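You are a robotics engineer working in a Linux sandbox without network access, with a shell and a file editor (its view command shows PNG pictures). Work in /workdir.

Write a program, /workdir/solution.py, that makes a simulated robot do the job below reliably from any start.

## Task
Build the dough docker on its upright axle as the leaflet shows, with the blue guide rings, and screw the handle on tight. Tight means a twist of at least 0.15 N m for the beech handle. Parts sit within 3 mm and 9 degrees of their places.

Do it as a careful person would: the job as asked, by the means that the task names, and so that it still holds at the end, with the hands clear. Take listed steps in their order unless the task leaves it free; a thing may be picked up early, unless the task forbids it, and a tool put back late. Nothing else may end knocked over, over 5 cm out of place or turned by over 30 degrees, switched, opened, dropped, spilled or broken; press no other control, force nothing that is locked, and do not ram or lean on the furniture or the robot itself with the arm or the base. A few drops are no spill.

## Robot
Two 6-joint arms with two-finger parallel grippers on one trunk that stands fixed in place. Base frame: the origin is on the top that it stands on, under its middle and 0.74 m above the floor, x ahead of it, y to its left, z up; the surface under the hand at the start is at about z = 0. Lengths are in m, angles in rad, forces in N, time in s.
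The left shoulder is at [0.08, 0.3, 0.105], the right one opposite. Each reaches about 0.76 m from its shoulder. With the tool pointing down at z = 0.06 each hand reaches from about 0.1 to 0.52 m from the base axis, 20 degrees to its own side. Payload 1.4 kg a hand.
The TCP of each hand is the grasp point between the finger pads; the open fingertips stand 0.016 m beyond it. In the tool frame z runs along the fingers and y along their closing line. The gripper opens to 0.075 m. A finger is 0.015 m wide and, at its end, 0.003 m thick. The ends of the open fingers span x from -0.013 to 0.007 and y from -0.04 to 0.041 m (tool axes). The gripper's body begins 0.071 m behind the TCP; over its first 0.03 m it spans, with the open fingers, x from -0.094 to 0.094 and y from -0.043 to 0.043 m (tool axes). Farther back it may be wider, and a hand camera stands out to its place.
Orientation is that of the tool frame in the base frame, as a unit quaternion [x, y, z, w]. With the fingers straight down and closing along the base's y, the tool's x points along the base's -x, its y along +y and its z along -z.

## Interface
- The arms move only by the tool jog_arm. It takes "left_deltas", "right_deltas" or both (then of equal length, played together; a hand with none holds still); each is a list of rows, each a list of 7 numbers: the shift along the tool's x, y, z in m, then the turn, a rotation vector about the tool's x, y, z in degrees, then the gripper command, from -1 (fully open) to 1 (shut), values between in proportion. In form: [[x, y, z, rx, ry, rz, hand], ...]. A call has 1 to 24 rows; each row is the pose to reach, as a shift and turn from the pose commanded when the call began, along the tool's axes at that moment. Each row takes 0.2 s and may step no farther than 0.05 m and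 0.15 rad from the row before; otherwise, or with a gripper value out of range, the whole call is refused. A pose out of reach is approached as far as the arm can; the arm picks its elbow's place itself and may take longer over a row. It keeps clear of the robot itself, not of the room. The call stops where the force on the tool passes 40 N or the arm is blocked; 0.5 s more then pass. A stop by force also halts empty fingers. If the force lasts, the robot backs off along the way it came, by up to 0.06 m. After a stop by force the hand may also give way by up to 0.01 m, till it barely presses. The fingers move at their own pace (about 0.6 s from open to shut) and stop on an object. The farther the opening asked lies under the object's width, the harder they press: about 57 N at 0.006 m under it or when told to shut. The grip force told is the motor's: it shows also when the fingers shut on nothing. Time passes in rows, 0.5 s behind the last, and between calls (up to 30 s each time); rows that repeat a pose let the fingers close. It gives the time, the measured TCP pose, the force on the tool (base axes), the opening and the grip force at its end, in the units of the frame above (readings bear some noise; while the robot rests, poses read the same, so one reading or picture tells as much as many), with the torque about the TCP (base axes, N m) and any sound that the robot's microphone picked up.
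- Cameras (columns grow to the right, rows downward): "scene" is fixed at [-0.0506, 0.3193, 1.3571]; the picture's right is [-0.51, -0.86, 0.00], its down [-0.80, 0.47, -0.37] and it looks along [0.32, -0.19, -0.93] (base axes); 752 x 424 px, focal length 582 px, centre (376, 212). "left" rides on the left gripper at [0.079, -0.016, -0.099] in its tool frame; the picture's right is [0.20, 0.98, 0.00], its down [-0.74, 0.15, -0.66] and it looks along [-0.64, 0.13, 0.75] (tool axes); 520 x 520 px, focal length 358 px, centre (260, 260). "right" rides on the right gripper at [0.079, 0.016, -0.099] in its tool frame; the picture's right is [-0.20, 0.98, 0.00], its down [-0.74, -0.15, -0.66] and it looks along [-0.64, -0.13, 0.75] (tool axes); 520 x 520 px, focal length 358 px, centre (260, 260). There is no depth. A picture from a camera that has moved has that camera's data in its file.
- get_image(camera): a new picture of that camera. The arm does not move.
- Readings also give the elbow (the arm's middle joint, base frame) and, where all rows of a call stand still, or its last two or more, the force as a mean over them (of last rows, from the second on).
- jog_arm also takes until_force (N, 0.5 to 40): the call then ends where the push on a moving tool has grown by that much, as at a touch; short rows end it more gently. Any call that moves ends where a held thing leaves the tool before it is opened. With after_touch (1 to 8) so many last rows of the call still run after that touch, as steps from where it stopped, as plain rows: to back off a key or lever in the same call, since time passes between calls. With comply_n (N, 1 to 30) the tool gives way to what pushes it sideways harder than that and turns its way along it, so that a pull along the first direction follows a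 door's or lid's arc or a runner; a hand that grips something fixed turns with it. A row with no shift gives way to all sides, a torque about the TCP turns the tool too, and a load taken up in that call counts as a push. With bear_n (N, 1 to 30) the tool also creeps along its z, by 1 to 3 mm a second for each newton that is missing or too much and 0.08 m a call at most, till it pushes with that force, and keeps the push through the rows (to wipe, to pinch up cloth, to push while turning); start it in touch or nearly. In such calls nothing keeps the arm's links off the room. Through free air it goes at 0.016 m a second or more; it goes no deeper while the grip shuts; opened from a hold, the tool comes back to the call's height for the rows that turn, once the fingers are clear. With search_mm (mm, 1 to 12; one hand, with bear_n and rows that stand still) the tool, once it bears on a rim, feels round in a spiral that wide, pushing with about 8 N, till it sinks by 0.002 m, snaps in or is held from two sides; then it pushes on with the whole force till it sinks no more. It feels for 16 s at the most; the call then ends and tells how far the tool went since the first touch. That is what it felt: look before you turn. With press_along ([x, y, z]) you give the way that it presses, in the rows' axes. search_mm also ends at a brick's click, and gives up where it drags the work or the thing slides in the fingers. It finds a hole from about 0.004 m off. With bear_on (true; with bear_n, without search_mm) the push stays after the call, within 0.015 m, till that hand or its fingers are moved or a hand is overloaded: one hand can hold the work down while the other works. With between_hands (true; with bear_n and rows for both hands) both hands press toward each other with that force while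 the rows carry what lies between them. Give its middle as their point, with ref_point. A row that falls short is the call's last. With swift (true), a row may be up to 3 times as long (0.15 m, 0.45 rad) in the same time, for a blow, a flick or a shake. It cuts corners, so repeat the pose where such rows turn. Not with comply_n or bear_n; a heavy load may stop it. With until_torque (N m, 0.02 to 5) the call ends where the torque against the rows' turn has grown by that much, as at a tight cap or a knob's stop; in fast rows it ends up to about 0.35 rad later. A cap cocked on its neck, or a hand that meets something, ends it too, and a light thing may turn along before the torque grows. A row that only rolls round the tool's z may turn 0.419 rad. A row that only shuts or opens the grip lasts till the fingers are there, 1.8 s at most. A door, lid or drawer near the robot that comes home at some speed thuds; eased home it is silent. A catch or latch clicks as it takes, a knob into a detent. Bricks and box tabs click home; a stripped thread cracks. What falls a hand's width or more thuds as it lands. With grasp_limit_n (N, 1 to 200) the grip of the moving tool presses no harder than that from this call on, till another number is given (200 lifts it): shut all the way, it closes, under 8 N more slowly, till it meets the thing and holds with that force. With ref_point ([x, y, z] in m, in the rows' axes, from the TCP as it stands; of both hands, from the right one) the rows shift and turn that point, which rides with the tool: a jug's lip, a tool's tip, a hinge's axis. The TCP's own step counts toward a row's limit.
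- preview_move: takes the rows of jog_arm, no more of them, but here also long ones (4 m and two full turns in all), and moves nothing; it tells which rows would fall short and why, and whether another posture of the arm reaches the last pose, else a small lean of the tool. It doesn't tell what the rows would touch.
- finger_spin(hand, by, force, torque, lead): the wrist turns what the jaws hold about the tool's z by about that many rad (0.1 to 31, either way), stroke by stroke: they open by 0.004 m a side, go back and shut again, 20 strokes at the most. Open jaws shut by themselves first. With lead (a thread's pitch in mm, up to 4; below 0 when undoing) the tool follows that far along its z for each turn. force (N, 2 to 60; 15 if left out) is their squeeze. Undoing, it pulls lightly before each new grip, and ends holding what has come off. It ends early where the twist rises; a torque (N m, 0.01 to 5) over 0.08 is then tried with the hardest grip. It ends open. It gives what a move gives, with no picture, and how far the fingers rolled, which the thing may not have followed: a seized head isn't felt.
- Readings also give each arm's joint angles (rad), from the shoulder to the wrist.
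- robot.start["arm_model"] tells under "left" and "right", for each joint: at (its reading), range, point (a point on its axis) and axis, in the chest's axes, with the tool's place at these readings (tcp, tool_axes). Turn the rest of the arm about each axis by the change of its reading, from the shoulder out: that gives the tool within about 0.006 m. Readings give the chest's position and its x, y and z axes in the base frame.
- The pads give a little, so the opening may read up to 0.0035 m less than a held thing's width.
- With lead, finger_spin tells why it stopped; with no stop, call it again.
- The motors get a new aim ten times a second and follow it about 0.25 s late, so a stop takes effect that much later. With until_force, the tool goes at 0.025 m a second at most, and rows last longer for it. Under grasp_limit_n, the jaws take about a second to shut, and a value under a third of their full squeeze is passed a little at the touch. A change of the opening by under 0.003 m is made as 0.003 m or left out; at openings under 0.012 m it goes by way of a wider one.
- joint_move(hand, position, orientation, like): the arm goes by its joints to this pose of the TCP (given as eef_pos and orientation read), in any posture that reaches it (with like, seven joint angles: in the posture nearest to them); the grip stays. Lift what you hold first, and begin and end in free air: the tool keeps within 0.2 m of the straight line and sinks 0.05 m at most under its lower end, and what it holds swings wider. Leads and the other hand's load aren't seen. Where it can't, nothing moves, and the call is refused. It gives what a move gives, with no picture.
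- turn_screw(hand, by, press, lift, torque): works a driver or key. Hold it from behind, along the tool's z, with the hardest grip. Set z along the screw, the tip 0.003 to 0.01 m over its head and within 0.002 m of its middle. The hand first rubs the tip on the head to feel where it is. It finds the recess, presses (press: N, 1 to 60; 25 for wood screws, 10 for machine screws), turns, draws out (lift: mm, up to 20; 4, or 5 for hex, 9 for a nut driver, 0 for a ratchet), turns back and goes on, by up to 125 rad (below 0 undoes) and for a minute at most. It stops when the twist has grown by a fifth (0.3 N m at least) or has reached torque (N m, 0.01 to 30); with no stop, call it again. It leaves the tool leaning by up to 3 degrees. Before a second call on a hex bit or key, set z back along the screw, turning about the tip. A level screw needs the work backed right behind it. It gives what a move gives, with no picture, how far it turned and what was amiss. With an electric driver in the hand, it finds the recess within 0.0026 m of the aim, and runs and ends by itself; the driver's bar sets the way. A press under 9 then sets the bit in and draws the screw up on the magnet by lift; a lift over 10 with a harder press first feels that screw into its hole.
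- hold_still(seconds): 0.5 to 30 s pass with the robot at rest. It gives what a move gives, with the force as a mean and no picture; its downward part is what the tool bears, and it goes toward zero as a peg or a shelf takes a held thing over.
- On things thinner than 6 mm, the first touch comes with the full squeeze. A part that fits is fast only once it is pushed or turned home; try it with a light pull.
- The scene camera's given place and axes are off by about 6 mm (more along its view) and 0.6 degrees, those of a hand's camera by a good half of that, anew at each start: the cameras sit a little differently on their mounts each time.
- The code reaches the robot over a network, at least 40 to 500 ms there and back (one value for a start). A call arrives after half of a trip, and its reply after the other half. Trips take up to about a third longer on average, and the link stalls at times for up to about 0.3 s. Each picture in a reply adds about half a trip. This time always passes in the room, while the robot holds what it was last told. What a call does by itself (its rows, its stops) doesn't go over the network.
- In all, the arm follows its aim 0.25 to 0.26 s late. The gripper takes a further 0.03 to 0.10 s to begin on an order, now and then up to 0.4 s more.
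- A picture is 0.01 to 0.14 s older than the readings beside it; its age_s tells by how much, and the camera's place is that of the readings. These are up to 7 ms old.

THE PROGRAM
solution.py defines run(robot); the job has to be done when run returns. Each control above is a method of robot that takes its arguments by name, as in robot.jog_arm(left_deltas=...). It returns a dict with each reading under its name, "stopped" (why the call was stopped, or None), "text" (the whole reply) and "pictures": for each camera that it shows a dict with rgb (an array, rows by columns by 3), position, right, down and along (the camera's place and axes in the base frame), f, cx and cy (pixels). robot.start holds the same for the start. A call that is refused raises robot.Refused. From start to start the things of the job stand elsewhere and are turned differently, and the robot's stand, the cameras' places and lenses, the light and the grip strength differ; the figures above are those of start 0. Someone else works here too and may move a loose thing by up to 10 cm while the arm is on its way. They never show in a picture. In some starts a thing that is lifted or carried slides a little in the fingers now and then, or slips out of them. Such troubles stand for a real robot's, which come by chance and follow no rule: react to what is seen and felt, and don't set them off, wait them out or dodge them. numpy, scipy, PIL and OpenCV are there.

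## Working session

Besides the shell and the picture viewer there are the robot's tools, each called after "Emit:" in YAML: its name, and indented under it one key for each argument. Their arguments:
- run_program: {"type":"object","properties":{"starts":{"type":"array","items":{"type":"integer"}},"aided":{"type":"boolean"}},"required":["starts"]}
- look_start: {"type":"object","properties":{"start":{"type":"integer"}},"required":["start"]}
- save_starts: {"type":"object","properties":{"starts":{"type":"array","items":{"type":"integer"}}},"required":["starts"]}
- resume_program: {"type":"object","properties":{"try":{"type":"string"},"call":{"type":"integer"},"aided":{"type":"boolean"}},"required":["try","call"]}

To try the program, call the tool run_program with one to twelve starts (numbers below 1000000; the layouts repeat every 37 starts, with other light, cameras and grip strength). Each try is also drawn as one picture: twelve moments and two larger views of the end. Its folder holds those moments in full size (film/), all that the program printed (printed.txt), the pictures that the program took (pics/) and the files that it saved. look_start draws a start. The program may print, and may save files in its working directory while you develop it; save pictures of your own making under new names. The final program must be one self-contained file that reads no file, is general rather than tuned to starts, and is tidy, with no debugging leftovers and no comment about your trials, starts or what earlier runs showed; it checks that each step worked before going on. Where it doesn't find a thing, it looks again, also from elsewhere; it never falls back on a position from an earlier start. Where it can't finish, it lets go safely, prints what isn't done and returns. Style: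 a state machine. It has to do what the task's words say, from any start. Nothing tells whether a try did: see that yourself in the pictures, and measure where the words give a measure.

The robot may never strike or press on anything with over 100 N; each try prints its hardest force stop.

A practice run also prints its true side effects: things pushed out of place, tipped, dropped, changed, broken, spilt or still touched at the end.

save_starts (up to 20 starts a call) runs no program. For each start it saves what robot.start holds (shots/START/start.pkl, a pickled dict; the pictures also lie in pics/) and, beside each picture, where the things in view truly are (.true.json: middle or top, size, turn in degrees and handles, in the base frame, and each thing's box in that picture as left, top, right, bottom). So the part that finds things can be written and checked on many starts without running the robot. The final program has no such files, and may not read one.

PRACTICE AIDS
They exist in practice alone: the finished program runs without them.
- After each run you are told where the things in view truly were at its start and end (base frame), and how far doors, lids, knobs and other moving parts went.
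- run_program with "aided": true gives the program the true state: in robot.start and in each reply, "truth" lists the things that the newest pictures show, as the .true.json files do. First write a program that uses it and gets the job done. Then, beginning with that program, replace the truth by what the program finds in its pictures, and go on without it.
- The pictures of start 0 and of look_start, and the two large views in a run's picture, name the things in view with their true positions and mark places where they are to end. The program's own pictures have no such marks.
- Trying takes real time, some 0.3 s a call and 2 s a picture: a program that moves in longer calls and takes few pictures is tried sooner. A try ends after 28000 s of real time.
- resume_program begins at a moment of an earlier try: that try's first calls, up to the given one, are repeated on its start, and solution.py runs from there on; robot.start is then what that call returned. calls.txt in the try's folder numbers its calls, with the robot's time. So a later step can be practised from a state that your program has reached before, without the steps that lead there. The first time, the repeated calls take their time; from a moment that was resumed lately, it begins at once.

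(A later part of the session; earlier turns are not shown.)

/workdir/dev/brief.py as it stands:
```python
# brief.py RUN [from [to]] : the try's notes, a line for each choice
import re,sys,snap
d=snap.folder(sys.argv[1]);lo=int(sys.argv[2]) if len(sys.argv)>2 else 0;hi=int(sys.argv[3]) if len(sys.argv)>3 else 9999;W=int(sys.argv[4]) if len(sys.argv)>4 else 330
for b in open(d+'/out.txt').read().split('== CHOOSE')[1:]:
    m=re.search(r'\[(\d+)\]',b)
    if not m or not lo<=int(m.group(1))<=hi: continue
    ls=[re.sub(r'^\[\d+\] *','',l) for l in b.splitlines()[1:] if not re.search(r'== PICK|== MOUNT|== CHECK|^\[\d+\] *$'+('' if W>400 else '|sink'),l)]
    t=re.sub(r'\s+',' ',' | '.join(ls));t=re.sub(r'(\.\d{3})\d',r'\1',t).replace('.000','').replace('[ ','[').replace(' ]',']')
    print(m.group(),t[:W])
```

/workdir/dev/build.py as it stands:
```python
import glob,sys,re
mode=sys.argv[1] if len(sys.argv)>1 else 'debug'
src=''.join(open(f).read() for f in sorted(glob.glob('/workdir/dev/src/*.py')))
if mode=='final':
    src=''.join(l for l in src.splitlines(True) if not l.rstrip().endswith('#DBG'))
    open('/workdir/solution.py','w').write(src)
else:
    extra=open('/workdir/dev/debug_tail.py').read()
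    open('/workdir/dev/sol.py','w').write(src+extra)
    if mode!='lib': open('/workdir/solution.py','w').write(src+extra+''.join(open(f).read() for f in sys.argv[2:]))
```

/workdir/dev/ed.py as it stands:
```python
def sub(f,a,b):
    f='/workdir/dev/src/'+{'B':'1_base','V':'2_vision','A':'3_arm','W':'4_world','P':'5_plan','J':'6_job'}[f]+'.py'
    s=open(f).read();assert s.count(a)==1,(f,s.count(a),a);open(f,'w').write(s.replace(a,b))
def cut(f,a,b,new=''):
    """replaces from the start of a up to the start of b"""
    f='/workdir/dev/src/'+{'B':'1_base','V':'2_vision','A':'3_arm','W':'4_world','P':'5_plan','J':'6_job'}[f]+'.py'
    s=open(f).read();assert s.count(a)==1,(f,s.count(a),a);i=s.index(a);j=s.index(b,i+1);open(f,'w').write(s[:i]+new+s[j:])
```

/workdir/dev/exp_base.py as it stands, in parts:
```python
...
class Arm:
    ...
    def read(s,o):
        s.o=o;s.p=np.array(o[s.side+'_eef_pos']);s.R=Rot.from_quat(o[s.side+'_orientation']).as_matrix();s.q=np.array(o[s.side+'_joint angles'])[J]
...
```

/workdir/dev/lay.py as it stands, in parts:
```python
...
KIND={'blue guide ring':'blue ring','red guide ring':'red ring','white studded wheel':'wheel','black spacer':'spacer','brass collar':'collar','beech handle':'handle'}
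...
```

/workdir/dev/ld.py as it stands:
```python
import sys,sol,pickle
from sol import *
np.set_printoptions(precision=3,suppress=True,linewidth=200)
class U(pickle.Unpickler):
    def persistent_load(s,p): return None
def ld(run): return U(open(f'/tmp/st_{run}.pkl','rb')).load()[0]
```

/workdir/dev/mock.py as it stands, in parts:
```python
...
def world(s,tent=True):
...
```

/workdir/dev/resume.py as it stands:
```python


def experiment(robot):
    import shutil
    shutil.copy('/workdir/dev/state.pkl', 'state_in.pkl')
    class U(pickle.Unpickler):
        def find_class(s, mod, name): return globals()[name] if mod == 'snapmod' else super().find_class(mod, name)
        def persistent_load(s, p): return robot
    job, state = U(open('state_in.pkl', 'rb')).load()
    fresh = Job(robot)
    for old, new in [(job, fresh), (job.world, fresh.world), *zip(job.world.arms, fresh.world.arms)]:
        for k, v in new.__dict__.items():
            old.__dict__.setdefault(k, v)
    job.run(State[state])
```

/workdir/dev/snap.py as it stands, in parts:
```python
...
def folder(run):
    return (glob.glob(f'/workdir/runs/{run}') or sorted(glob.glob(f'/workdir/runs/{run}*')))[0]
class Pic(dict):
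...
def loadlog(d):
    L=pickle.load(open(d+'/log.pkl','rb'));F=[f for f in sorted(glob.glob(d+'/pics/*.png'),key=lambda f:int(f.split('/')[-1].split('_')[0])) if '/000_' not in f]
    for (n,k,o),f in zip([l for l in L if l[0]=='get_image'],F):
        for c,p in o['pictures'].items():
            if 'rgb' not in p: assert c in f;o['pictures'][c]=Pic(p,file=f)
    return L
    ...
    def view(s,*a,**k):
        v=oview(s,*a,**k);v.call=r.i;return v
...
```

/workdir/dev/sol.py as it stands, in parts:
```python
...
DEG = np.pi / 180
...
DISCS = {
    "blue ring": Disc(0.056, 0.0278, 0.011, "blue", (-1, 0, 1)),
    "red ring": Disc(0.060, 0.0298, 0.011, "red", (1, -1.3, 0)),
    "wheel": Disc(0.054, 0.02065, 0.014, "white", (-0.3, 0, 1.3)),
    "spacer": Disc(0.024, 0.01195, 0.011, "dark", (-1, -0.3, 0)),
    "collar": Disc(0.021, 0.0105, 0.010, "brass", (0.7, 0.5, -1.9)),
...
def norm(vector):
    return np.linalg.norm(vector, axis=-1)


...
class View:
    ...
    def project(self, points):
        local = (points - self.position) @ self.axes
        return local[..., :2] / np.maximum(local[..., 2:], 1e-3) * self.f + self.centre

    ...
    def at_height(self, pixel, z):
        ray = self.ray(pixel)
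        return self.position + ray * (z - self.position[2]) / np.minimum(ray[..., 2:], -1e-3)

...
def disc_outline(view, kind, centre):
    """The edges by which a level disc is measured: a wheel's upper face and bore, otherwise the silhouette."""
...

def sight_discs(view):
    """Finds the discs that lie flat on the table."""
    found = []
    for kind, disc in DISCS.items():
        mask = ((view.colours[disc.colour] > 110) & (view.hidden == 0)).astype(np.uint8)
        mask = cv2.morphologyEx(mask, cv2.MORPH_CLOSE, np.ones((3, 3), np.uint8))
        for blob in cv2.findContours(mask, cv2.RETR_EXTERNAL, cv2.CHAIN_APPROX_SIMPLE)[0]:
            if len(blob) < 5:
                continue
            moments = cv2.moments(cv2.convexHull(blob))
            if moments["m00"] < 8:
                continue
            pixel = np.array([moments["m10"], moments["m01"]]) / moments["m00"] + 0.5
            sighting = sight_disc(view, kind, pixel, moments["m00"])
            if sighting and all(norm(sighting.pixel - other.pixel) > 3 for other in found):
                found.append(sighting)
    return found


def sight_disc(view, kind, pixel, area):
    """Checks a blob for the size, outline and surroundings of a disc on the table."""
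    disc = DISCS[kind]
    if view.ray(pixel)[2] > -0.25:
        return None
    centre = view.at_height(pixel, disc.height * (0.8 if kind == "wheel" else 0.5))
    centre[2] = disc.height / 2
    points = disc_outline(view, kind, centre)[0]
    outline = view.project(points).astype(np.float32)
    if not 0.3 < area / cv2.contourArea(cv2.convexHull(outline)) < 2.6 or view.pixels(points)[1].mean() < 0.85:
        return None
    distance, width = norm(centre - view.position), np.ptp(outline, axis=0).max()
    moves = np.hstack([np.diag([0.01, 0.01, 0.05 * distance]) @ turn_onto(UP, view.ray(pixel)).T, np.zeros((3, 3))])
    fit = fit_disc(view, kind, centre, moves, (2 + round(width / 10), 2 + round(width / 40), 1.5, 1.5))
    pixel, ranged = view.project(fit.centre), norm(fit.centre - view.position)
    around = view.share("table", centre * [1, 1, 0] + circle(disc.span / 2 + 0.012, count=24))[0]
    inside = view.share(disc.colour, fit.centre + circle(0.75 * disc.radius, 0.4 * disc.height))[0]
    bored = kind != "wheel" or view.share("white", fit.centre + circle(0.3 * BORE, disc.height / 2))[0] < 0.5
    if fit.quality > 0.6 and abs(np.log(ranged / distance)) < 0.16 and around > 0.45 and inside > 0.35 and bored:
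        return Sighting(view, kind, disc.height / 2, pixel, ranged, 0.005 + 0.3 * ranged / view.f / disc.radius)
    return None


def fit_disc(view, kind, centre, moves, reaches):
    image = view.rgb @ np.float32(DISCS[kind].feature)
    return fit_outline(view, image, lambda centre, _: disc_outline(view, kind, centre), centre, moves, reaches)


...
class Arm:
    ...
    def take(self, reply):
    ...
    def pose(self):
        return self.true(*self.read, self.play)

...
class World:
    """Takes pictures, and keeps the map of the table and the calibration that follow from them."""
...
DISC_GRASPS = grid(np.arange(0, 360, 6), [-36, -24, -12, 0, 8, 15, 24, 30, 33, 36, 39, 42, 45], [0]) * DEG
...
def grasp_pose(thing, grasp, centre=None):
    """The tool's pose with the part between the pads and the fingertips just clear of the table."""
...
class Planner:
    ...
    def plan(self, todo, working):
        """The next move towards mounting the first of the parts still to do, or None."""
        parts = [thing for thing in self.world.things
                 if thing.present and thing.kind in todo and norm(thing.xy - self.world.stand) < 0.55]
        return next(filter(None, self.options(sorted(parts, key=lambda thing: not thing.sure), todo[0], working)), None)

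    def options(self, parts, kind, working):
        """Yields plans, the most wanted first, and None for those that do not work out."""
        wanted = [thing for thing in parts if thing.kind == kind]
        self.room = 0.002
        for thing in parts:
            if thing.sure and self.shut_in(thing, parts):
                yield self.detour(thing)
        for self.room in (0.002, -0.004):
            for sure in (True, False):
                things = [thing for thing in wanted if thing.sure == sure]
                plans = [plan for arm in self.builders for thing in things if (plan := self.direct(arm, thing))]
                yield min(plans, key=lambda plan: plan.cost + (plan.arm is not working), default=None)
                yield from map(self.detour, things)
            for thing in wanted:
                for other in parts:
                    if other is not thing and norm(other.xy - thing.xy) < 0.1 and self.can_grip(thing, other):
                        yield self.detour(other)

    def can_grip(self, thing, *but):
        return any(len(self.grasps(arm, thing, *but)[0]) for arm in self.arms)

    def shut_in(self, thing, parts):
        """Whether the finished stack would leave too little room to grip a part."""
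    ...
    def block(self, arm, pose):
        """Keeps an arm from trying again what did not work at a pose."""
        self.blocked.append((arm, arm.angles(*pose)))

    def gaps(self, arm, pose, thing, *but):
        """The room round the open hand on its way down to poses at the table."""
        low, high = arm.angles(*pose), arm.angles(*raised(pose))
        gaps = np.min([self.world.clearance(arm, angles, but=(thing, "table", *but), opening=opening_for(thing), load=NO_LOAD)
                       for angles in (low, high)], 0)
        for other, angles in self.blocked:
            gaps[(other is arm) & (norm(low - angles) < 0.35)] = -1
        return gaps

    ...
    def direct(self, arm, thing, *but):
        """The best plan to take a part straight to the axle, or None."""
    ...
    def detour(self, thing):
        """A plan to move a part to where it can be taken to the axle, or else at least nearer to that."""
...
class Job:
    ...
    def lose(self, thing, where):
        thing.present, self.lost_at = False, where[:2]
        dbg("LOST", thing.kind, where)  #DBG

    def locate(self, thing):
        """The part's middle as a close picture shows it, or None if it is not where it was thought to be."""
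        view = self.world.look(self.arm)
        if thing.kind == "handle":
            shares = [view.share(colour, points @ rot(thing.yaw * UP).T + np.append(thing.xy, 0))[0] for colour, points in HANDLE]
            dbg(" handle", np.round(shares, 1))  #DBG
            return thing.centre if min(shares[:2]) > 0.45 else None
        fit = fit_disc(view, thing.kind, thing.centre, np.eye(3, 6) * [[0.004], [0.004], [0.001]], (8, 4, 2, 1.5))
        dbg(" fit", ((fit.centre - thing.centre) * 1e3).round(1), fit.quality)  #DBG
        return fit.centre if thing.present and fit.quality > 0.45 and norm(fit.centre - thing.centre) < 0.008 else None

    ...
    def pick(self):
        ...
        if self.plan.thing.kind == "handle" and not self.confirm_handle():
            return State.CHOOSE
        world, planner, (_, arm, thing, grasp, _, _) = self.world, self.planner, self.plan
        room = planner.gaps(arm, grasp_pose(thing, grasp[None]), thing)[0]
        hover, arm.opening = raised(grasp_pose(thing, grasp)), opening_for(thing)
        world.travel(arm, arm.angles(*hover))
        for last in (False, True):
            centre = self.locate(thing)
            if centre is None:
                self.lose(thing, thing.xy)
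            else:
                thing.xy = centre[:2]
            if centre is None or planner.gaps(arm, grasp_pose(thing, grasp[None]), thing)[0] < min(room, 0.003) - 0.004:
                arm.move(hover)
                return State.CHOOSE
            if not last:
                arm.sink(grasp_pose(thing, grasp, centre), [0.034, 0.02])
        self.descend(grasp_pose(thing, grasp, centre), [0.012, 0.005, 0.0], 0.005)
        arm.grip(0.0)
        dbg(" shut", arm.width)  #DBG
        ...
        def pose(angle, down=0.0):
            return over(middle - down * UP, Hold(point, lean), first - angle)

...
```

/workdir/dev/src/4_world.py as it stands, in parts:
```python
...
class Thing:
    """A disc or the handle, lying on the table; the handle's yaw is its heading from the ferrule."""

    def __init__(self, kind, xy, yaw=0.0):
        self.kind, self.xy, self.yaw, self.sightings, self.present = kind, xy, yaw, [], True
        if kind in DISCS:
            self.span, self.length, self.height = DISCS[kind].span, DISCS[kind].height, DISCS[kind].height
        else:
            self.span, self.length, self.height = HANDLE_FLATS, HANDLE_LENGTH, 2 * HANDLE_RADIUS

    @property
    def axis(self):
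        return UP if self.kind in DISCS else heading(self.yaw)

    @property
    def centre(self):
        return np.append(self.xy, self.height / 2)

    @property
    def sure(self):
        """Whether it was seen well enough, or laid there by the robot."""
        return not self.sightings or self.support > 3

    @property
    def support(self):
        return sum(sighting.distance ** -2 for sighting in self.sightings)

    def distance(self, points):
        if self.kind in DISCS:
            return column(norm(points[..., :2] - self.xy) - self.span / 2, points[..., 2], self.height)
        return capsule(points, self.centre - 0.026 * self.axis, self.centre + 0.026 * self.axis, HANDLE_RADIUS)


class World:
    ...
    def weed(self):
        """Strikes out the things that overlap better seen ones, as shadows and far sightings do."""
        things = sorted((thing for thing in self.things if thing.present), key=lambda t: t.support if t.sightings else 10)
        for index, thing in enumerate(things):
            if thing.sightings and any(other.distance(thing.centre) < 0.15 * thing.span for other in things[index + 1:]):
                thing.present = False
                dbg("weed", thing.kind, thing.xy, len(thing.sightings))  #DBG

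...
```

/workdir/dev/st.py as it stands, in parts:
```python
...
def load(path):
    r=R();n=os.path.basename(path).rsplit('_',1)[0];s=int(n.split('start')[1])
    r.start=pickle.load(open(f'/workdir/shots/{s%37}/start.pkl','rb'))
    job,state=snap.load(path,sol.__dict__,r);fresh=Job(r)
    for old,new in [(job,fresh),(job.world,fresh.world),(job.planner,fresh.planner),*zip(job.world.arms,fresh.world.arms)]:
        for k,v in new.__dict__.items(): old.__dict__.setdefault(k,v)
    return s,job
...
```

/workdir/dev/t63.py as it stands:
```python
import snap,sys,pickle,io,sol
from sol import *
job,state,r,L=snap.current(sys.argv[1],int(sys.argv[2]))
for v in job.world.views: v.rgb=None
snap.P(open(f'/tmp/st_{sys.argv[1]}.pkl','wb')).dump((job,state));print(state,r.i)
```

View /workdir/dev/a.png

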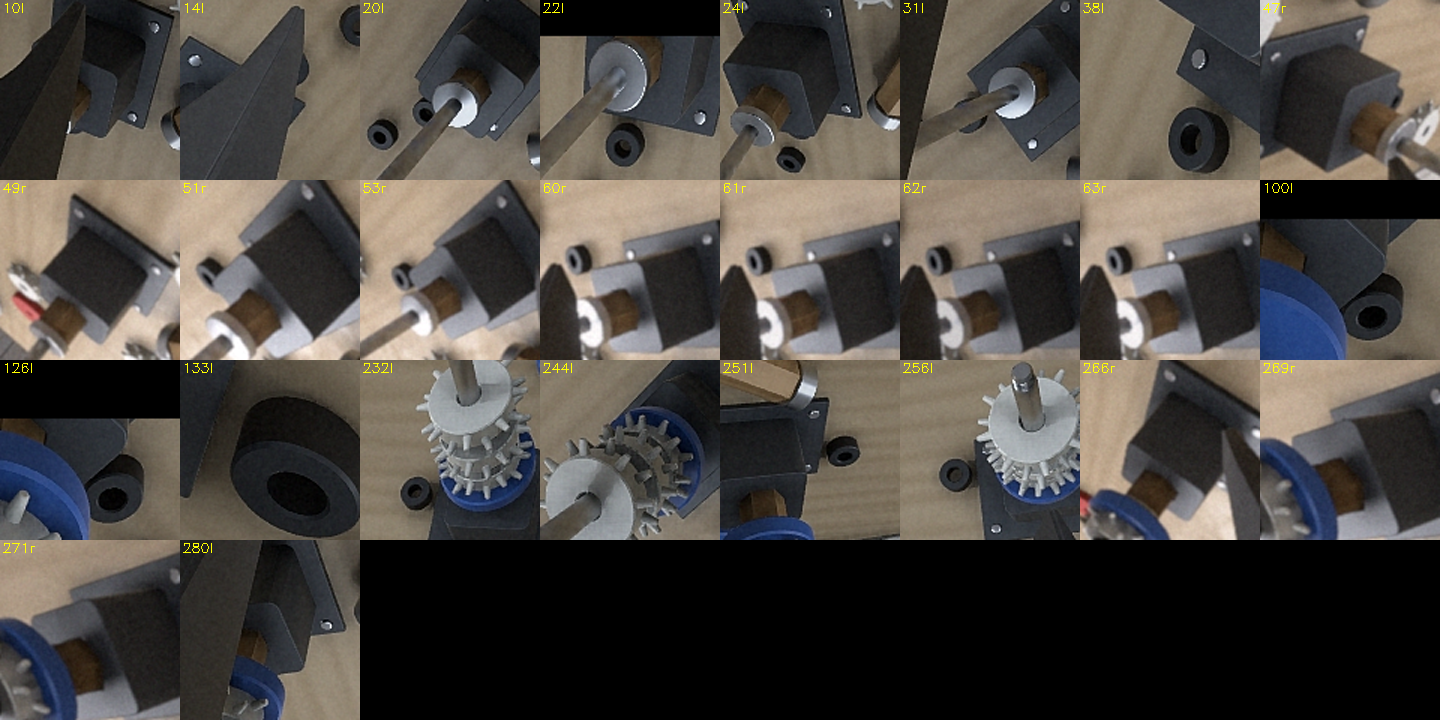

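```bash
cd /workdir/dev; grep -E "builders" ../runs/020_start146/out.txt | cut -c1-700; python brief.py 020_start146 0 240 130; OMP_NUM_THREADS=2 python t63.py 020_start146 228; cat > t67.py <<'E'
from ld import *
job=ld('020_start146');w,pl=job.world,job.planner
print([(t.kind,t.xy,t.present,len(t.sightings)) for t in w.things if t.kind=='spacer'],w.stand,w.stand_yaw,w.seat)
t=min(w.things,key=lambda t:norm(t.xy-[0.37,0.496]));arm=w.arms[0]
g=pl.gaps(arm,grasp_pose(t,DISC_GRASPS),t);o=np.argsort(-g)[:10];print(np.column_stack([DISC_GRASPS[o]/DEG,g[o]*1e3]).round(1).tolist())
E
python t67.py
```

```text
[76] builders ['left'] [('blue ring', 86, [0.396, 0.289]), ('blue ring', 86, [0.483, 0.405]), ('red ring', 43, [0.48, 0.225]), ('red ring', 48, [0.434, 0.729]), ('wheel', 19, [0.222, 0.279]), ('wheel', 89, [0.293, 0.362]), ('wheel', 58, [0.292, 0.584]), ('wheel', 65, [0.437, 0.628]), ('spacer', 96, [0.287, 0.261]), ('collar', 64, [0.314, 0.191]), ('collar', 1, [0.257, 0.415]), ('spacer', 34, [0.389, 0.55]), ('handle', 0, [0.271, 0.434])]
[76] plan left blue ring [0.396 0.289] [354. 33. 0.] -10.100 0.432 None | weed collar [0.256 0.415] 2 | fit [-1.5 0.4 0.9] 0.972 | fit 
[102] plan left wheel [0.436 0.628] [36. 33. 0.] -10.200 0.432 None | fit [-0.5 -0.4 0.5] 0.952 | fit [-1.1 -0.8 0.9] 0.845 | shut 0.052
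[128] plan left spacer [0.388 0.550] [24. 33. 0.] -10.100 0.432 None | fit [-2. -1.3 2.] 1 | fit [-1.9 -1.9 1.9] 1 | shut 0.022 | tip [0
[154] plan left wheel [0.291 0.584] [48. 33. 0.] -10.100 0.432 None | fit [-0.2 -0.2 0.7] 0.833 | fit [0.5 0.4 0.4] 0.666 | shut 0.051 |
[179] plan left spacer [0.286 0.260] [0. 33. 0.] -10 0.432 None | fit [-2.2 0.2 2.3] 0.986 | fit [-2.2 0.1 2.] 0.958 | shut 0.022 | tip 
[204] plan left wheel [0.222 0.280] [264. 33. 0.] -9.700 0.432 None | fit [-2. -1.1 0.9] 0.928 | fit [0.2 0.7 1.4] 0.833 | shut 0.053 | 
[230] == SEARCH ['spacer']
[233] == SEARCH ['spacer'] | weed spacer [0.291 0.338] 1 | weed collar [0.256 0.415] 1
[235] == SEARCH ['spacer']
[238] == SEARCH ['spacer']
CHOOSE 229
[('spacer', array([0.217, 0.254]), False, 1), ('spacer', array([0.285, 0.261]), False, 10), ('spacer', array([0.387, 0.548]), False, 7), ('spacer', array([0.432, 0.602]), False, 1), ('spacer', array([0.444, 0.608]), False, 2), ('spacer', array([0.295, 0.559]), False, 1)] [0.354 0.436] -0.01382300767579509 0.15200000000000002
[[24.0, 24.0, 0.0, 25.2], [18.0, 24.0, 0.0, 25.2], [12.0, 24.0, 0.0, 25.2], [6.0, 24.0, 0.0, 25.2], [0.0, 24.0, 0.0, 25.2], [354.0, 24.0, 0.0, 25.2], [348.0, 24.0, 0.0, 25.2], [342.0, 24.0, 0.0, 25.2], [336.0, 24.0, 0.0, 25.2], [330.0, 24.0, 0.0, 25.2]]
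```

```bash
cd /workdir/dev; rm -f a.png; cat >> ld.py <<'E'
import snap
def views(run,calls):
    job=ld(run);w=job.world;L=snap.loadlog(snap.folder(run))
    for i,(n,k,o) in enumerate(L):
        for a in w.arms:
            if n=='jog_arm' and a.side+'_deltas' in k: a.take(o)
        if i in calls:
            (c,p),=o['pictures'].items();yield i,w,w.view(p,w.scene if c=='scene' else w.arms[c=='right'])
E
cat > t68.py <<'E'
from ld import *
P=np.array([0.369,0.502,0.0055]);ims=[]
for i,w,v in views('020_start146',(22,38,60,232,251,256)):
    u=v.project(P).astype(int);S=sight_discs(v);print(i,[s.kind for s in S if norm(s.pixel-u)<15],sight_disc(v,'spacer',v.project(P),cv2.contourArea(cv2.convexHull(v.project(disc_outline(v,'spacer',P)[0]).astype(np.float32)))) is not None)
    f=lambda im:cv2.resize(cv2.copyMakeBorder(im,50,50,50,50,0)[u[1]:u[1]+100,u[0]:u[0]+100],(200,200),interpolation=cv2.INTER_NEAREST)
    ims.append(np.vstack([f(v.rgb[...,::-1].copy()),f(np.dstack([v.colours['dark'],v.colours['table'],v.hidden*255]))]))
cv2.imwrite('a.png',np.hstack(ims))
E
python t68.py
```

```text
22 [] True
38 [] True
60 [] False
232 [] True
251 [] True
256 [] True
```

View /workdir/dev/a.png

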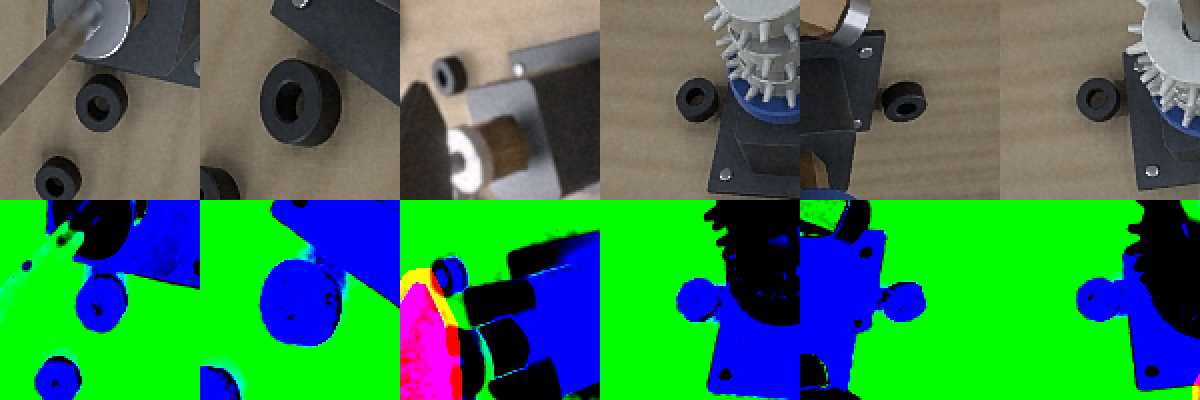

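```bash
cd /workdir/dev; cat st.py mkstates.py; ls states | head -50 | tr '\n' ' '; du -sh states; python - <<'E'
import snap
L=snap.loadlog('/workdir/runs/020_start146');print([o for n,k,o in L if n=='get_image'][3]['truth'][:2])
E
```

```text
import snap,sol,glob,pickle,time,os
from sol import *
LAY=pickle.load(open('/workdir/dev/layouts.pkl','rb'))
class R: Refused=ValueError
def load(path):
    r=R();n=os.path.basename(path).rsplit('_',1)[0];s=int(n.split('start')[1])
    r.start=pickle.load(open(f'/workdir/shots/{s%37}/start.pkl','rb'))
    job,state=snap.load(path,sol.__dict__,r);fresh=Job(r)
    for old,new in [(job,fresh),(job.world,fresh.world),(job.planner,fresh.planner),*zip(job.world.arms,fresh.world.arms)]:
        for k,v in new.__dict__.items(): old.__dict__.setdefault(k,v)
    return s,job
def each(pattern='*'):
    for p in sorted(glob.glob('/workdir/dev/states/'+pattern)): yield load(p)
# stores the worlds of earlier tries after their survey, slimmed, for offline work
import snap,sys,glob,pickle,io,os
os.makedirs('/workdir/dev/states',exist_ok=True)
for d in sorted(glob.glob('/workdir/runs/'+sys.argv[1])):
    n=os.path.basename(d)
    job,state,r,L=snap.build(n,int(sys.argv[2]))
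    snap.P(open(f'/workdir/dev/states/{n}_{sys.argv[2]}.pkl','wb')).dump((job,state));print(n,state,r.i,len(job.world.views),flush=True)
016_start10_8.pkl 016_start15_8.pkl 016_start1_8.pkl 016_start21_8.pkl 016_start24_8.pkl 016_start28_8.pkl 016_start2_8.pkl 016_start32_8.pkl 016_start36_8.pkl 016_start3_8.pkl 016_start5_8.pkl 016_start7_8.pkl 483M	states
[{'name': 'blue guide ring', 'centre': [0.396, 0.283, 0.006], 'size': [0.056, 0.056, 0.011], 'yaw': -6.0, 'tilt': 0, 'foot_top_z': [0.0, 0.011]}, {'name': 'white studded wheel', 'centre': [0.294, 0.356, 0.007], 'size': [0.054, 0.054, 0.014], 'yaw': -82.0, 'tilt': 0, 'foot_top_z': [0.0, 0.014]}]
```

```bash
cd /workdir/dev; rm -rf states; python - <<'E'
from ed import *
cut('V','def sight_discs(view):','def sight_disc(view, kind','''def lobes(blob):
    """The middles and areas of the round lobes of a blob, for shadows join things that lie close together."""
    corner = blob.min((0, 1)) - 1
    filled = cv2.fillPoly(np.zeros(np.ptp(blob, axis=(0, 1))[::-1] + 3, np.uint8), [blob - corner], 1)
    depth = cv2.GaussianBlur(cv2.distanceTransform(filled, cv2.DIST_L2, 5), (0, 0), 1)
    peaks = np.argwhere((depth == cv2.dilate(depth, np.ones((13, 13)))) & (depth > 5))
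    return [(corner + [col + 0.5, row + 0.5], np.pi * (depth[row, col] + 1) ** 2) for row, col in peaks[:30]]


def sight_discs(view):
    """Finds the discs that lie flat on the table."""
    found = []
    for kind, disc in DISCS.items():
        mask = ((view.colours[disc.colour] > 110) & (view.hidden == 0)).astype(np.uint8)
        mask = cv2.morphologyEx(mask, cv2.MORPH_CLOSE, np.ones((3, 3), np.uint8))
        for blob in cv2.findContours(mask, cv2.RETR_EXTERNAL, cv2.CHAIN_APPROX_SIMPLE)[0]:
            moments = cv2.moments(cv2.convexHull(blob))
            if len(blob) < 5 or moments["m00"] < 8:
                continue
            whole = sight_disc(view, kind, np.array([moments["m10"], moments["m01"]]) / moments["m00"] + 0.5, moments["m00"])
            for sighting in [whole] if whole else [sight_disc(view, kind, *lobe) for lobe in lobes(blob)]:
                if sighting and all(norm(sighting.pixel - other.pixel) > 3 for other in found):
                    found.append(sighting)
    return found


''')
E
python build.py lib; cat > t69.py <<'E'
import snap,sys,glob,time,sol,pickle
from sol import *
from lay import KIND
class R: pass
ol=sol.lobes;tot=np.zeros(6);ims=[]
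for d in sorted(glob.glob('/workdir/runs/'+sys.argv[1])):
    L=snap.loadlog(d);r=R();r.start=L[0][2];w=World(r);n_=0;T={}
    for n,k,o in L:
        for t in o.get('truth') or []:
            if t['name'] in KIND and t['centre'][2]<0.03: T[KIND[t['name']],*t['centre']]=1
    for i,(n,k,o) in enumerate(L):
        for a in w.arms:
            if n=='jog_arm' and a.side+'_deltas' in k: a.take(o)
        if n=='get_image' and (i<60 or i%4==0):
            (c,p),=o['pictures'].items();cam=w.scene if c=='scene' else w.arms[c=='right'];cam.fingertips=1;v=w.view(p,cam)
            sol.lobes=lambda b:[];t0=time.process_time();A=sight_discs(v);t1=time.process_time();sol.lobes=ol;B=sight_discs(v);tot[4:]+=t1-t0,time.process_time()-t1
            for s in B:
                xy=v.at_height(s.pixel,s.z)[:2];ok=any(t[0]==s.kind and norm(xy-t[1:3])<0.05 for t in T);new=all(norm(s.pixel-a.pixel)>3 for a in A)
                tot[2*new+(not ok)]+=1
                if new:
                    u=s.pixel.astype(int);im=cv2.resize(cv2.copyMakeBorder(v.rgb[...,::-1].copy(),50,50,50,50,0)[u[1]:u[1]+100,u[0]:u[0]+100],(100,100));cv2.putText(im,s.kind[:4],(1,10),0,0.4,(0,255,0) if ok else (0,0,255));ims.append((ok,im))
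print('old true/false, new true/false, time',tot.round(1))
ims=[im for ok,im in sorted(ims,key=lambda x:x[0])][:140];ims+=[ims[0]*0]*(-len(ims)%14)
cv2.imwrite('a.png',np.vstack([np.hstack(ims[i:i+14]) for i in range(0,len(ims),14)]))
E
rm -f a.png; time python t69.py '020*'
```

```text
old true/false, new true/false, time [1325.   157.    21.    28.    30.6   44.4]
real	1m37.842s
user	1m29.441s
sys	0m2.693s
```

View /workdir/dev/a.png

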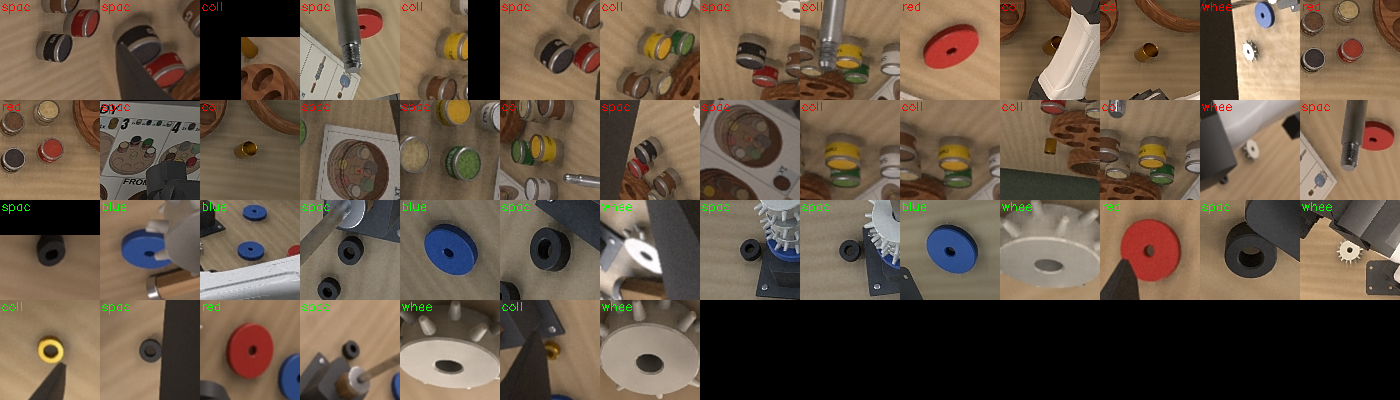

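```bash
cd /workdir/dev; cat > t70.py <<'E'
import pickle,numpy as np,glob,re,collections
from lay import KIND
L=pickle.load(open('layouts.pkl','rb'));D=collections.defaultdict(list)
for s,T in L.items():
    ax=[t for t in T if 'axle' in t['name']][0]['centre'][:2]
    for t in T: D['part' if t['name'] in KIND else t['name']].append(np.linalg.norm(np.subtract(t['centre'][:2],ax)))
for k,v in D.items(): print(k,len(v),np.round([min(v),np.percentile(v,90),max(v)],2))
tr=[];fa=[]
for d in sorted(glob.glob('/workdir/runs/019*')+glob.glob('/workdir/runs/020*')):
    try: l=[l for l in open(d+'/out.txt') if 'builders' in l][0]
    except Exception: continue
    T=L[int(d.split('start')[1])%37];ax=[t for t in T if 'axle' in t['name']][0]['centre'][:2]
    for k,sup,xy in eval(l[l.index('[(')  :]):
        if k=='handle': continue
        ok=any(KIND.get(t['name'])==k and np.linalg.norm(np.subtract(t['centre'][:2],xy))<0.025 for t in T)
        (tr if ok else fa).append((sup,k,round(float(np.linalg.norm(np.subtract(xy,ax))),2)))
print(sorted(tr)[:12]);print(sorted(fa)[::-1][:30],len(fa))
E
python t70.py
```

```text
Traceback (most recent call last):
  File "/workdir/dev/t70.py", line 5, in <module>
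    ax=[t for t in T if 'axle' in t['name']][0]['centre'][:2]
       ~~~~~~~~~~~~~~~~~~~~~~~~~~~~~~~~~~~~~^^^
IndexError: list index out of range
```

```bash
cd /workdir/dev; sed -i "s/^    ax=\[t for t in T if 'axle' in t\['name'\]\]\[0\]\['centre'\]\[:2\]$/    if not any('axle' in t['name'] for t in T): print('noaxle',s);continue\n&/" t70.py; sed -i "s/;ax=\[t for t in T if 'axle' in t\['name'\]\]\[0\]\['centre'\]\[:2\]/;ax=([t['centre'][:2] for t in T if 'axle' in t['name']]+[[0,0]])[0]/" t70.py; python t70.py
```

```text
noaxle 4
noaxle 8
noaxle 9
noaxle 11
noaxle 12
noaxle 14
noaxle 16
noaxle 17
noaxle 18
noaxle 19
noaxle 20
noaxle 25
noaxle 26
noaxle 27
noaxle 30
noaxle 31
noaxle 34
part 255 [0.06 0.3  0.34]
yellow turmeric pot 19 [0.43 0.43 0.43]
brown cumin pot 17 [0.41 0.42 0.42]
white salt pot 12 [0.44 0.44 0.44]
black mustard pot 13 [0.42 0.42 0.42]
dough docker leaflet 14 [0.31 0.36 0.36]
beige coriander pot 12 [0.49 0.49 0.49]
round wooden spice caddy 13 [0.66 0.66 0.66]
red chilli pot 10 [0.49 0.49 0.49]
docker axle 20 [0. 0. 0.]
green fennel pot 8 [0.5 0.5 0.5]
spice caddy leaflet 7 [0.74 0.74 0.74]
[(6, 'spacer', 0.16), (8, 'spacer', 0.16), (11, 'blue ring', 0.12), (11, 'spacer', 0.16), (13, 'spacer', 0.08), (14, 'wheel', 0.14), (15, 'spacer', 0.25), (16, 'blue ring', 0.28), (16, 'spacer', 0.22), (16, 'wheel', 0.25), (18, 'blue ring', 0.29), (18, 'spacer', 0.22)]
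[(53, 'red ring', 0.49), (48, 'wheel', 0.2), (48, 'red ring', 0.31), (43, 'red ring', 0.24), (31, 'red ring', 0.3), (20, 'red ring', 0.61), (15, 'wheel', 0.5), (14, 'collar', 0.24), (6, 'wheel', 0.39), (4, 'wheel', 0.07), (4, 'wheel', 0.04), (3, 'wheel', 0.06), (3, 'wheel', 0.06), (3, 'spacer', 0.66), (3, 'spacer', 0.35), (3, 'collar', 0.91), (2, 'wheel', 0.08), (2, 'wheel', 0.07), (2, 'spacer', 0.75), (2, 'spacer', 0.49), (2, 'collar', 0.41), (1, 'spacer', 0.28), (1, 'collar', 1.07), (1, 'collar', 1.01), (1, 'collar', 0.99), (1, 'collar', 0.99), (1, 'collar', 0.95), (1, 'collar', 0.87), (1, 'collar', 0.83), (1, 'collar', 0.83)] 47
```

```bash
cd /workdir/dev; python - <<'E'
from ed import *
cut('P','''        parts = [thing for thing in self.world.things''','''    def can_grip''','''        parts = [thing for thing in self.world.things
                 if thing.present and thing.kind in todo and norm(thing.xy - self.world.stand) < 0.5]
        return next(filter(None, self.options(sorted(parts, key=lambda thing: -thing.support), todo, working)), None)

    def options(self, parts, todo, working):
        """Yields plans, the most wanted first, and None for those that do not work out."""
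        wanted = [thing for thing in parts if thing.kind == todo[0]]
        likely = [thing for thing in wanted[:todo.count(todo[0])] if thing.sure]
        self.room = 0.002
        for thing in parts:
            if thing.sure and self.shut_in(thing, parts):
                yield self.detour(thing)
        for things in (likely, wanted[len(likely):]):
            for self.room in (0.002, -0.004):
                plans = [plan for arm in self.builders for thing in things if (plan := self.direct(arm, thing))]
                yield min(plans, key=lambda plan: plan.cost + (plan.arm is not working), default=None)
                yield from map(self.detour, things)
                for thing in things:
                    for other in parts:
                        if other is not thing and norm(other.xy - thing.xy) < 0.1 and self.can_grip(thing, other):
                            yield self.detour(other)

''')
cut('W','''    @property
    def sure(self):''','''    def distance(self, points):''','''    @property
    def support(self):
        """How well it was seen; what the robot laid down itself counts as seen well."""
        return sum(sighting.distance ** -2 for sighting in self.sightings) if self.sightings else 20

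    @property
    def sure(self):
        return self.support > 5

''')
sub('W','key=lambda t: t.support if t.sightings else 10)','key=lambda thing: thing.support)')
E
python build.py lib; python brief.py 020_start171 0 9999 260 | grep -v SEARCH | tail -9; rm -f a.png; python - <<'E'
import snap,numpy as np,cv2,re
d='/workdir/runs/020_start171';L=snap.loadlog(d);O=open(d+'/out.txt').read()
C=[int(m.group(1))-1 for m in re.finditer(r'\[(\d+)\] LOST collar',O)];print(C)
ims=[]
for i in C[:4]:
    while L[i][0]!='get_image': i-=1
    (c,p),=L[i][2]['pictures'].items();ims.append(p['rgb'][:400,60:460,::-1])
cv2.imwrite('a.png',np.hstack(ims))
E
```

```text
[267] plan left wheel [0.19 0.6] [66. 33. 0.] -10.200 0.637 None | fit [0.2 0.7 -0.6] 0.690 | fit [0. 0.2 0.1] 0.690 | shut 0.053 | tip [0. -0.496] [-1.2 -0.2] | peck [0. -0.496] [0.4 -0.8 12.3] | low [-1.1 -0.8 -0.9] | seat [-0.7 -0.1 -0.8] 0.571 0.810
[292] plan left blue ring [0.491 0.191] [342. 33. 0.] -10.100 0.637 None | fit [-2.4 0.5 2.1] 0.958 | fit [-2.1 0.7 1.5] 0.972 | shut 0.055 | tip [0. 0.547] [1.3 0.3] | peck [0. 0.547] [-0.3 -0.5 11.4] | low [-0. 0.4 0.6] | seat [-1.1 0.4 -0.3] 0.847 0.925
[316] plan left collar [0.072 0.664] [90. 33. 0.] -10.100 0.637 None | fit [-0.5 0.6 -0.9] 0.416 | LOST collar [0.072 0.664]
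[322] plan left collar [0.071 0.662] [90. 33. 0.] -10.100 0.637 None | fit [0.9 3. -0.8] 0.416 | LOST collar [0.071 0.662]
[330] plan left collar [0.070 0.665] [90. 33. 0.] -10.100 0.637 None | fit [1.4 -0.3 -1.] 0.375 | LOST collar [0.070 0.665]
[336] plan left collar [0.073 0.665] [90. 33. 0.] -10.100 0.637 None | fit [-1.4 0.5 -0.9] 0.388 | LOST collar [0.073 0.665]
[351] plan left collar [0.070 0.665] [90. 33. 0.] -10.100 0.637 None | fit [2.1 -0.6 -1.] 0.458 | fit [1.1 1.2 -0.3] 0.416 | LOST collar [0.072 0.665]
[391] plan left collar [0.072 0.663] [90. 33. 0.] -10.100 0.637 None | fit [-0.2 2.1 -0.9] 0.402 | LOST collar [0.072 0.663]
[404] plan left collar [0.072 0.661] [90. 33. 0.] -10.100 0.637 None | fit [0.2 3.4 -0.7] 0.402 | LOST collar [0.072 0.661]
[317, 323, 331, 337, 355, 392, 407]
```

View /workdir/dev/a.png

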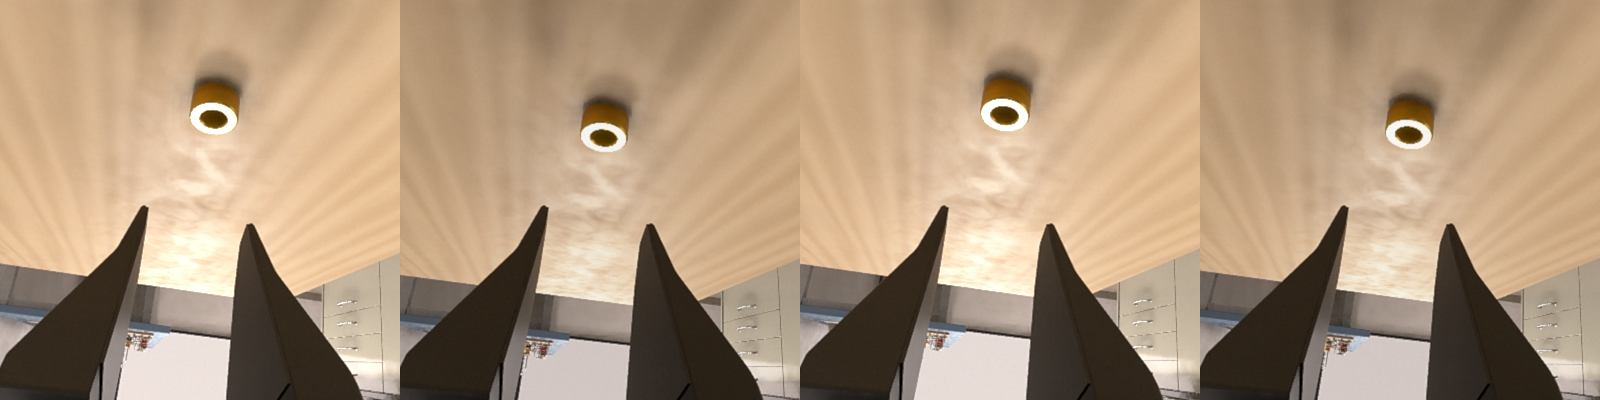

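```bash
cd /workdir/dev; python - <<'E'
from ed import *
sub('V','''def fit_disc(view, kind, centre, moves, reaches):
    image = view.rgb @ np.float32(DISCS[kind].feature)
''','''def fit_disc(view, kind, centre, moves, reaches, glare=False):
    """Fits a disc to the edges of its own colour or, as glare spoils that, to edges of any colour."""
    image = view.rgb.astype(np.float32) / 3 if glare else view.rgb @ np.float32(DISCS[kind].feature)
''')
sub('J','''        fit = fit_disc(view, thing.kind, thing.centre, np.eye(3, 6) * [[0.004], [0.004], [0.001]], (8, 4, 2, 1.5))
''','''        moves = np.eye(3, 6) * [[0.004], [0.004], [0.001]]
        fit = fit_disc(view, thing.kind, thing.centre, moves, (8, 4, 2, 1.5))
        if 0.2 < fit.quality < 0.5:
            fit = fit_disc(view, thing.kind, fit.centre, moves, (4, 2, 1.5), glare=True)
''')
sub('J','''            if centre is None:
                self.lose(thing, thing.xy)
''','''            if centre is None:
                planner.block(arm, grasp_pose(thing, grasp))
                self.lose(thing, thing.xy)
''')
sub('P','''            gaps[(other is arm) & (norm(low - angles) < 0.35)] = -1
''','''            again = (other is arm) & (norm(low - angles) < 0.35)
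            gaps[again] = np.minimum(gaps[again], 0.001) - 0.002
''')
sub('P','''"""Keeps an arm from trying again what did not work at a pose."""''','''"""Makes a pose at which something did not work an arm's last choice, and in the end no choice."""''')
E
python build.py lib; OMP_NUM_THREADS=2 python t63.py 020_start171 314;OMP_NUM_THREADS=2 python t63.py 020_start155 240; cat > t68.py <<'E'
from ld import *
moves = np.eye(3, 6) * [[0.004], [0.004], [0.001]]
for i,w,v in views('020_start171',range(316,410)):
    t=[t for t in w.things if t.kind=='collar' and t.present and t.sure][0]
    if norm(v.position-t.centre)>0.2: continue
    f=fit_disc(v,'collar',t.centre,moves,(8,4,2,1.5));g=fit_disc(v,'collar',f.centre,moves,(4,2,1.5),True)
    e=[fit_disc(v,'collar',t.centre+d,moves,(4,2,1.5),True).quality for d in ([0.03,0,0],[-0.03,0,0],[0,0.03,0],[0.005,0,0])]
    print(i,(f.centre-t.centre)*1e3,round(f.quality,2),(g.centre-t.centre)*1e3,round(g.quality,2),np.round(e,2))
job=ld('020_start155');w,pl=job.world,job.planner
print([(t.kind,t.xy,t.present,round(t.support)) for t in w.things if t.kind=='spacer'],w.leaflet)
t=Thing('spacer',np.array([0.695,-0.023]))
for arm in w.arms:
    g=pl.gaps(arm,grasp_pose(t,DISC_GRASPS),t);o=np.argsort(-g)[:4];print(np.column_stack([DISC_GRASPS[o]/DEG,g[o]*1e3]).round(1).tolist())
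E
sed -i "s/if i in calls:/if i in calls and n=='get_image':/" ld.py; python t68.py
```

```text
CHOOSE 315
CHOOSE 241
317 [-0.473  0.631 -0.884] 0.39 [-0.434  0.459 -0.964] 0.56 [0.   0.   0.08 0.24]
323 [-0.062  0.848 -0.881] 0.44 [-0.045  0.816 -0.959] 0.53 [0.   0.   0.04 0.22]
331 [-0.512  0.501 -0.943] 0.38 [-0.496  0.392 -1.054] 0.56 [0.   0.   0.07 0.18]
337 [-0.416  1.21  -0.853] 0.4 [-0.399  0.92  -0.844] 0.51 [0.   0.   0.1  0.18]
352 [-0.287  0.356 -0.966] 0.46 [-0.273  0.318 -1.042] 0.57 [0.   0.   0.1  0.26]
355 [ 0.834  1.622 -0.256] 0.42 [ 0.93   0.972 -0.036] 0.51 [0.   0.   0.28 0.5 ]
392 [-0.284  0.965 -0.948] 0.4 [-0.269  0.875 -0.934] 0.51 [0.   0.   0.08 0.19]
407 [-0.618  0.614 -0.865] 0.4 [-0.605  0.477 -0.882] 0.56 [0.   0.   0.07 0.26]
[('spacer', array([ 0.363, -0.118]), False, 192), ('spacer', array([0.254, 0.004]), False, 135), ('spacer', array([ 0.603, -0.023]), False, 46), ('spacer', array([0.357, 0.312]), False, 3), ('spacer', array([ 0.697, -0.022]), True, 7), ('spacer', array([ 0.5  , -0.378]), False, 0)] [0.534 0.268 0.024]
[[0.0, -36.0, 0.0, -515.0], [0.0, -24.0, 0.0, -515.0], [0.0, -12.0, 0.0, -515.0], [0.0, 0.0, 0.0, -515.0]]
[[192.0, -36.0, 0.0, -428.1], [216.0, -36.0, 0.0, -471.6], [198.0, -36.0, 0.0, -481.5], [240.0, 24.0, 0.0, -515.0]]
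```

```bash
cd /workdir/dev; python - <<'E'
from ed import *
sub('V','''def fit_disc(view, kind, centre, moves, reaches, glare=False):
    """Fits a disc to the edges of its own colour or, as glare spoils that, to edges of any colour."""
    image = view.rgb.astype(np.float32) / 3 if glare else view.rgb @ np.float32(DISCS[kind].feature)
''','''def fit_disc(view, kind, centre, moves, reaches):
    image = view.rgb @ np.float32(DISCS[kind].feature)
''')
sub('J','''        moves = np.eye(3, 6) * [[0.004], [0.004], [0.001]]
        fit = fit_disc(view, thing.kind, thing.centre, moves, (8, 4, 2, 1.5))
        if 0.2 < fit.quality < 0.5:
            fit = fit_disc(view, thing.kind, fit.centre, moves, (4, 2, 1.5), glare=True)
''','''        fit = fit_disc(view, thing.kind, thing.centre, np.eye(3, 6) * [[0.004], [0.004], [0.001]], (8, 4, 2, 1.5))
''')
sub('J','fit.quality > 0.45 and norm','fit.quality > 0.33 and norm')
E
grep -h " fit " ../runs/01[679]*/out.txt ../runs/020*/out.txt | awk '{q=$NF; if (q<0.55) print q}' | sort -n | tr '\n' ' '; echo; OMP_NUM_THREADS=2 python snap.py 020_start116 335; python build.py debug resume.py; sed -n 336,342p ../runs/020_start116/calls.txt | cut -c1-100
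```

```text
0.0000 0.0000 0.0000 0.0000 0.0000 0.0000 0.0000 0.0000 0.0000 0.0000 0.0000 0.0000 0.0000 0.0192 0.0278 0.0357 0.0357 0.0595 0.0694 0.0714 0.0714 0.0833 0.0833 0.1389 0.1528 0.1528 0.2083 0.2500 0.2639 0.2778 0.3750 0.3889 0.4028 0.4028 0.4167 0.4167 0.4167 0.4583 0.5139 0.5238 0.5278 0.5278 0.5357 0.5357 0.5417 
state CHECK after call 336 ['collar', 'handle', 'screwing']
336 505.7 s jog_arm
337 507.3 s jog_arm
338 507.6 s get_image
339 508.8 s jog_arm
340 513.5 s jog_arm
341 513.8 s get_image
342 515.4 s jog_arm
```

Emit:
resume_program:
  try: "020_start116"
  call: 336
  aided: true

```text
start 116: the program ran to its end; ended at 929 s after 228 calls; force stops 0; side effects: none; picture: runs/021_start116/film.png
truly, at the start (base frame, m): blue guide ring middle [0.147, 0.027, 0.006], turned 100.0 degrees; white studded wheel middle [0.43, -0.328, 0.007], turned -9.0 degrees; black spacer middle [0.301, 0.098, 0.006], turned -8.0 degrees; white studded wheel middle [0.524, -0.168, 0.007], turned -59.0 degrees; black spacer middle [0.251, 0.063, 0.006], turned 161.0 degrees; white studded wheel middle [0.235, -0.251, 0.007], turned 178.0 degrees; black spacer middle [0.356, 0.04, 0.006], turned -86.0 degrees; white studded wheel middle [0.278, -0.028, 0.007], turned -44.0 degrees; blue guide ring middle [0.587, -0.056, 0.006], turned -135.0 degrees; brass collar middle [0.544, -0.002, 0.005], turned 177.0 degrees; beech handle middle [0.63, -0.012, 0.015], turned 131.0 degrees; dough docker leaflet middle [0.426, 0.256, 0.133], turned -45.0 degrees; red guide ring middle [0.223, 0.18, 0.006], turned 135.0 degrees; docker axle middle [0.371, -0.081, 0.108], turned -45.0 degrees; black mustard pot middle [0.598, -0.435, 0.021],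 turned 45.0 degrees; red guide ring middle [0.608, -0.141, 0.006], turned 135.0 degrees
truly, at the end (base frame, m): blue guide ring middle [0.371, -0.081, 0.082], turned 57.0 degrees; white studded wheel middle [0.371, -0.081, 0.12], turned 26.0 degrees; white studded wheel middle [0.371, -0.081, 0.095], turned -42.0 degrees; white studded wheel middle [0.371, -0.081, 0.169], turned -115.0 degrees; white studded wheel middle [0.371, -0.081, 0.144], turned -75.0 degrees; blue guide ring middle [0.371, -0.081, 0.182], turned -122.0 degrees; beech handle middle [0.371, -0.081, 0.236], turned 154.0 degrees; dough docker leaflet middle [0.426, 0.256, 0.133], turned -45.0 degrees
The handle took 4.2 turns and a twist of 0.79 N m.
The docker is built and its handle is tight.
```

```bash
cd /workdir/dev; python brief.py 021_start116 0 9999 700; ls ../runs | tail -3
```

```text
[4] plan right handle [0.635 -0.018] [220. 45. 14.] 0.100 None [0.19 -0. 2.094] | handle [0.633 -0.014 127.9] 0.978 | handle [1. 0.9 0. 0.5 0.5] | sink 0.020 [-0.6 0.7 -1.2] | handle [1. 1. 0. 0.3 0.5] | sink 0 [-0.6 -0.5 -2.3] | shut 0.024 | == LAY ['handle'] | sink 0 [-0.2 0.2 -0.3]
[26] plan left handle [0.19 -0.] [0. -5. 0.] -9.900 -0.886 None | handle [0.184 0.002 289.35] 0.939
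[34] plan left handle [0.184 0.002] [0. -10. 0.] -10.100 -0.886 None | handle [0.185 0.001 289.2] 0.942 | handle [1. 0.9 0.4 1. 1.] | sink 0.020 [0.1 -0.8 1.7] | handle [1. 1. 0.9 1. 1.] | sink 0 [-0.1 0.6 0.3] | shut 0.027 | sink 0.022 [0.1 -0.1 -0.] | tip [0. 0.] None | sink 0.004 [-2.7 2.9 -4.] | peck [0. 8.] [-6.7 -0.1 -7.8] | sink 0.004 [-0. 0.3 -3.1] | peck [0. 0.] [-5. 0.4 -1.9] | == SCREW ['screwing'] | strokes left 75 9.254 120 | stroke 120 [4.2 1.7 -1.1] [28.1, (28.1, 0.1), (28.1, 0.1), (28.1, 0.05), (28.1, 0.11), (28.1, 0.12), (28.1, 0.08), (28.1, 0.1), (28.1, 0.09)] | stroke 240 [2.5 2.1 1.9] [28.1, (28.1, 0.11), (28.1, 0.06), (28.1, 0.11), (28.1, 0.11), (28.1, 0.05), (28.1, 0.11), (2
020_start180
020_start184
021_start116
```

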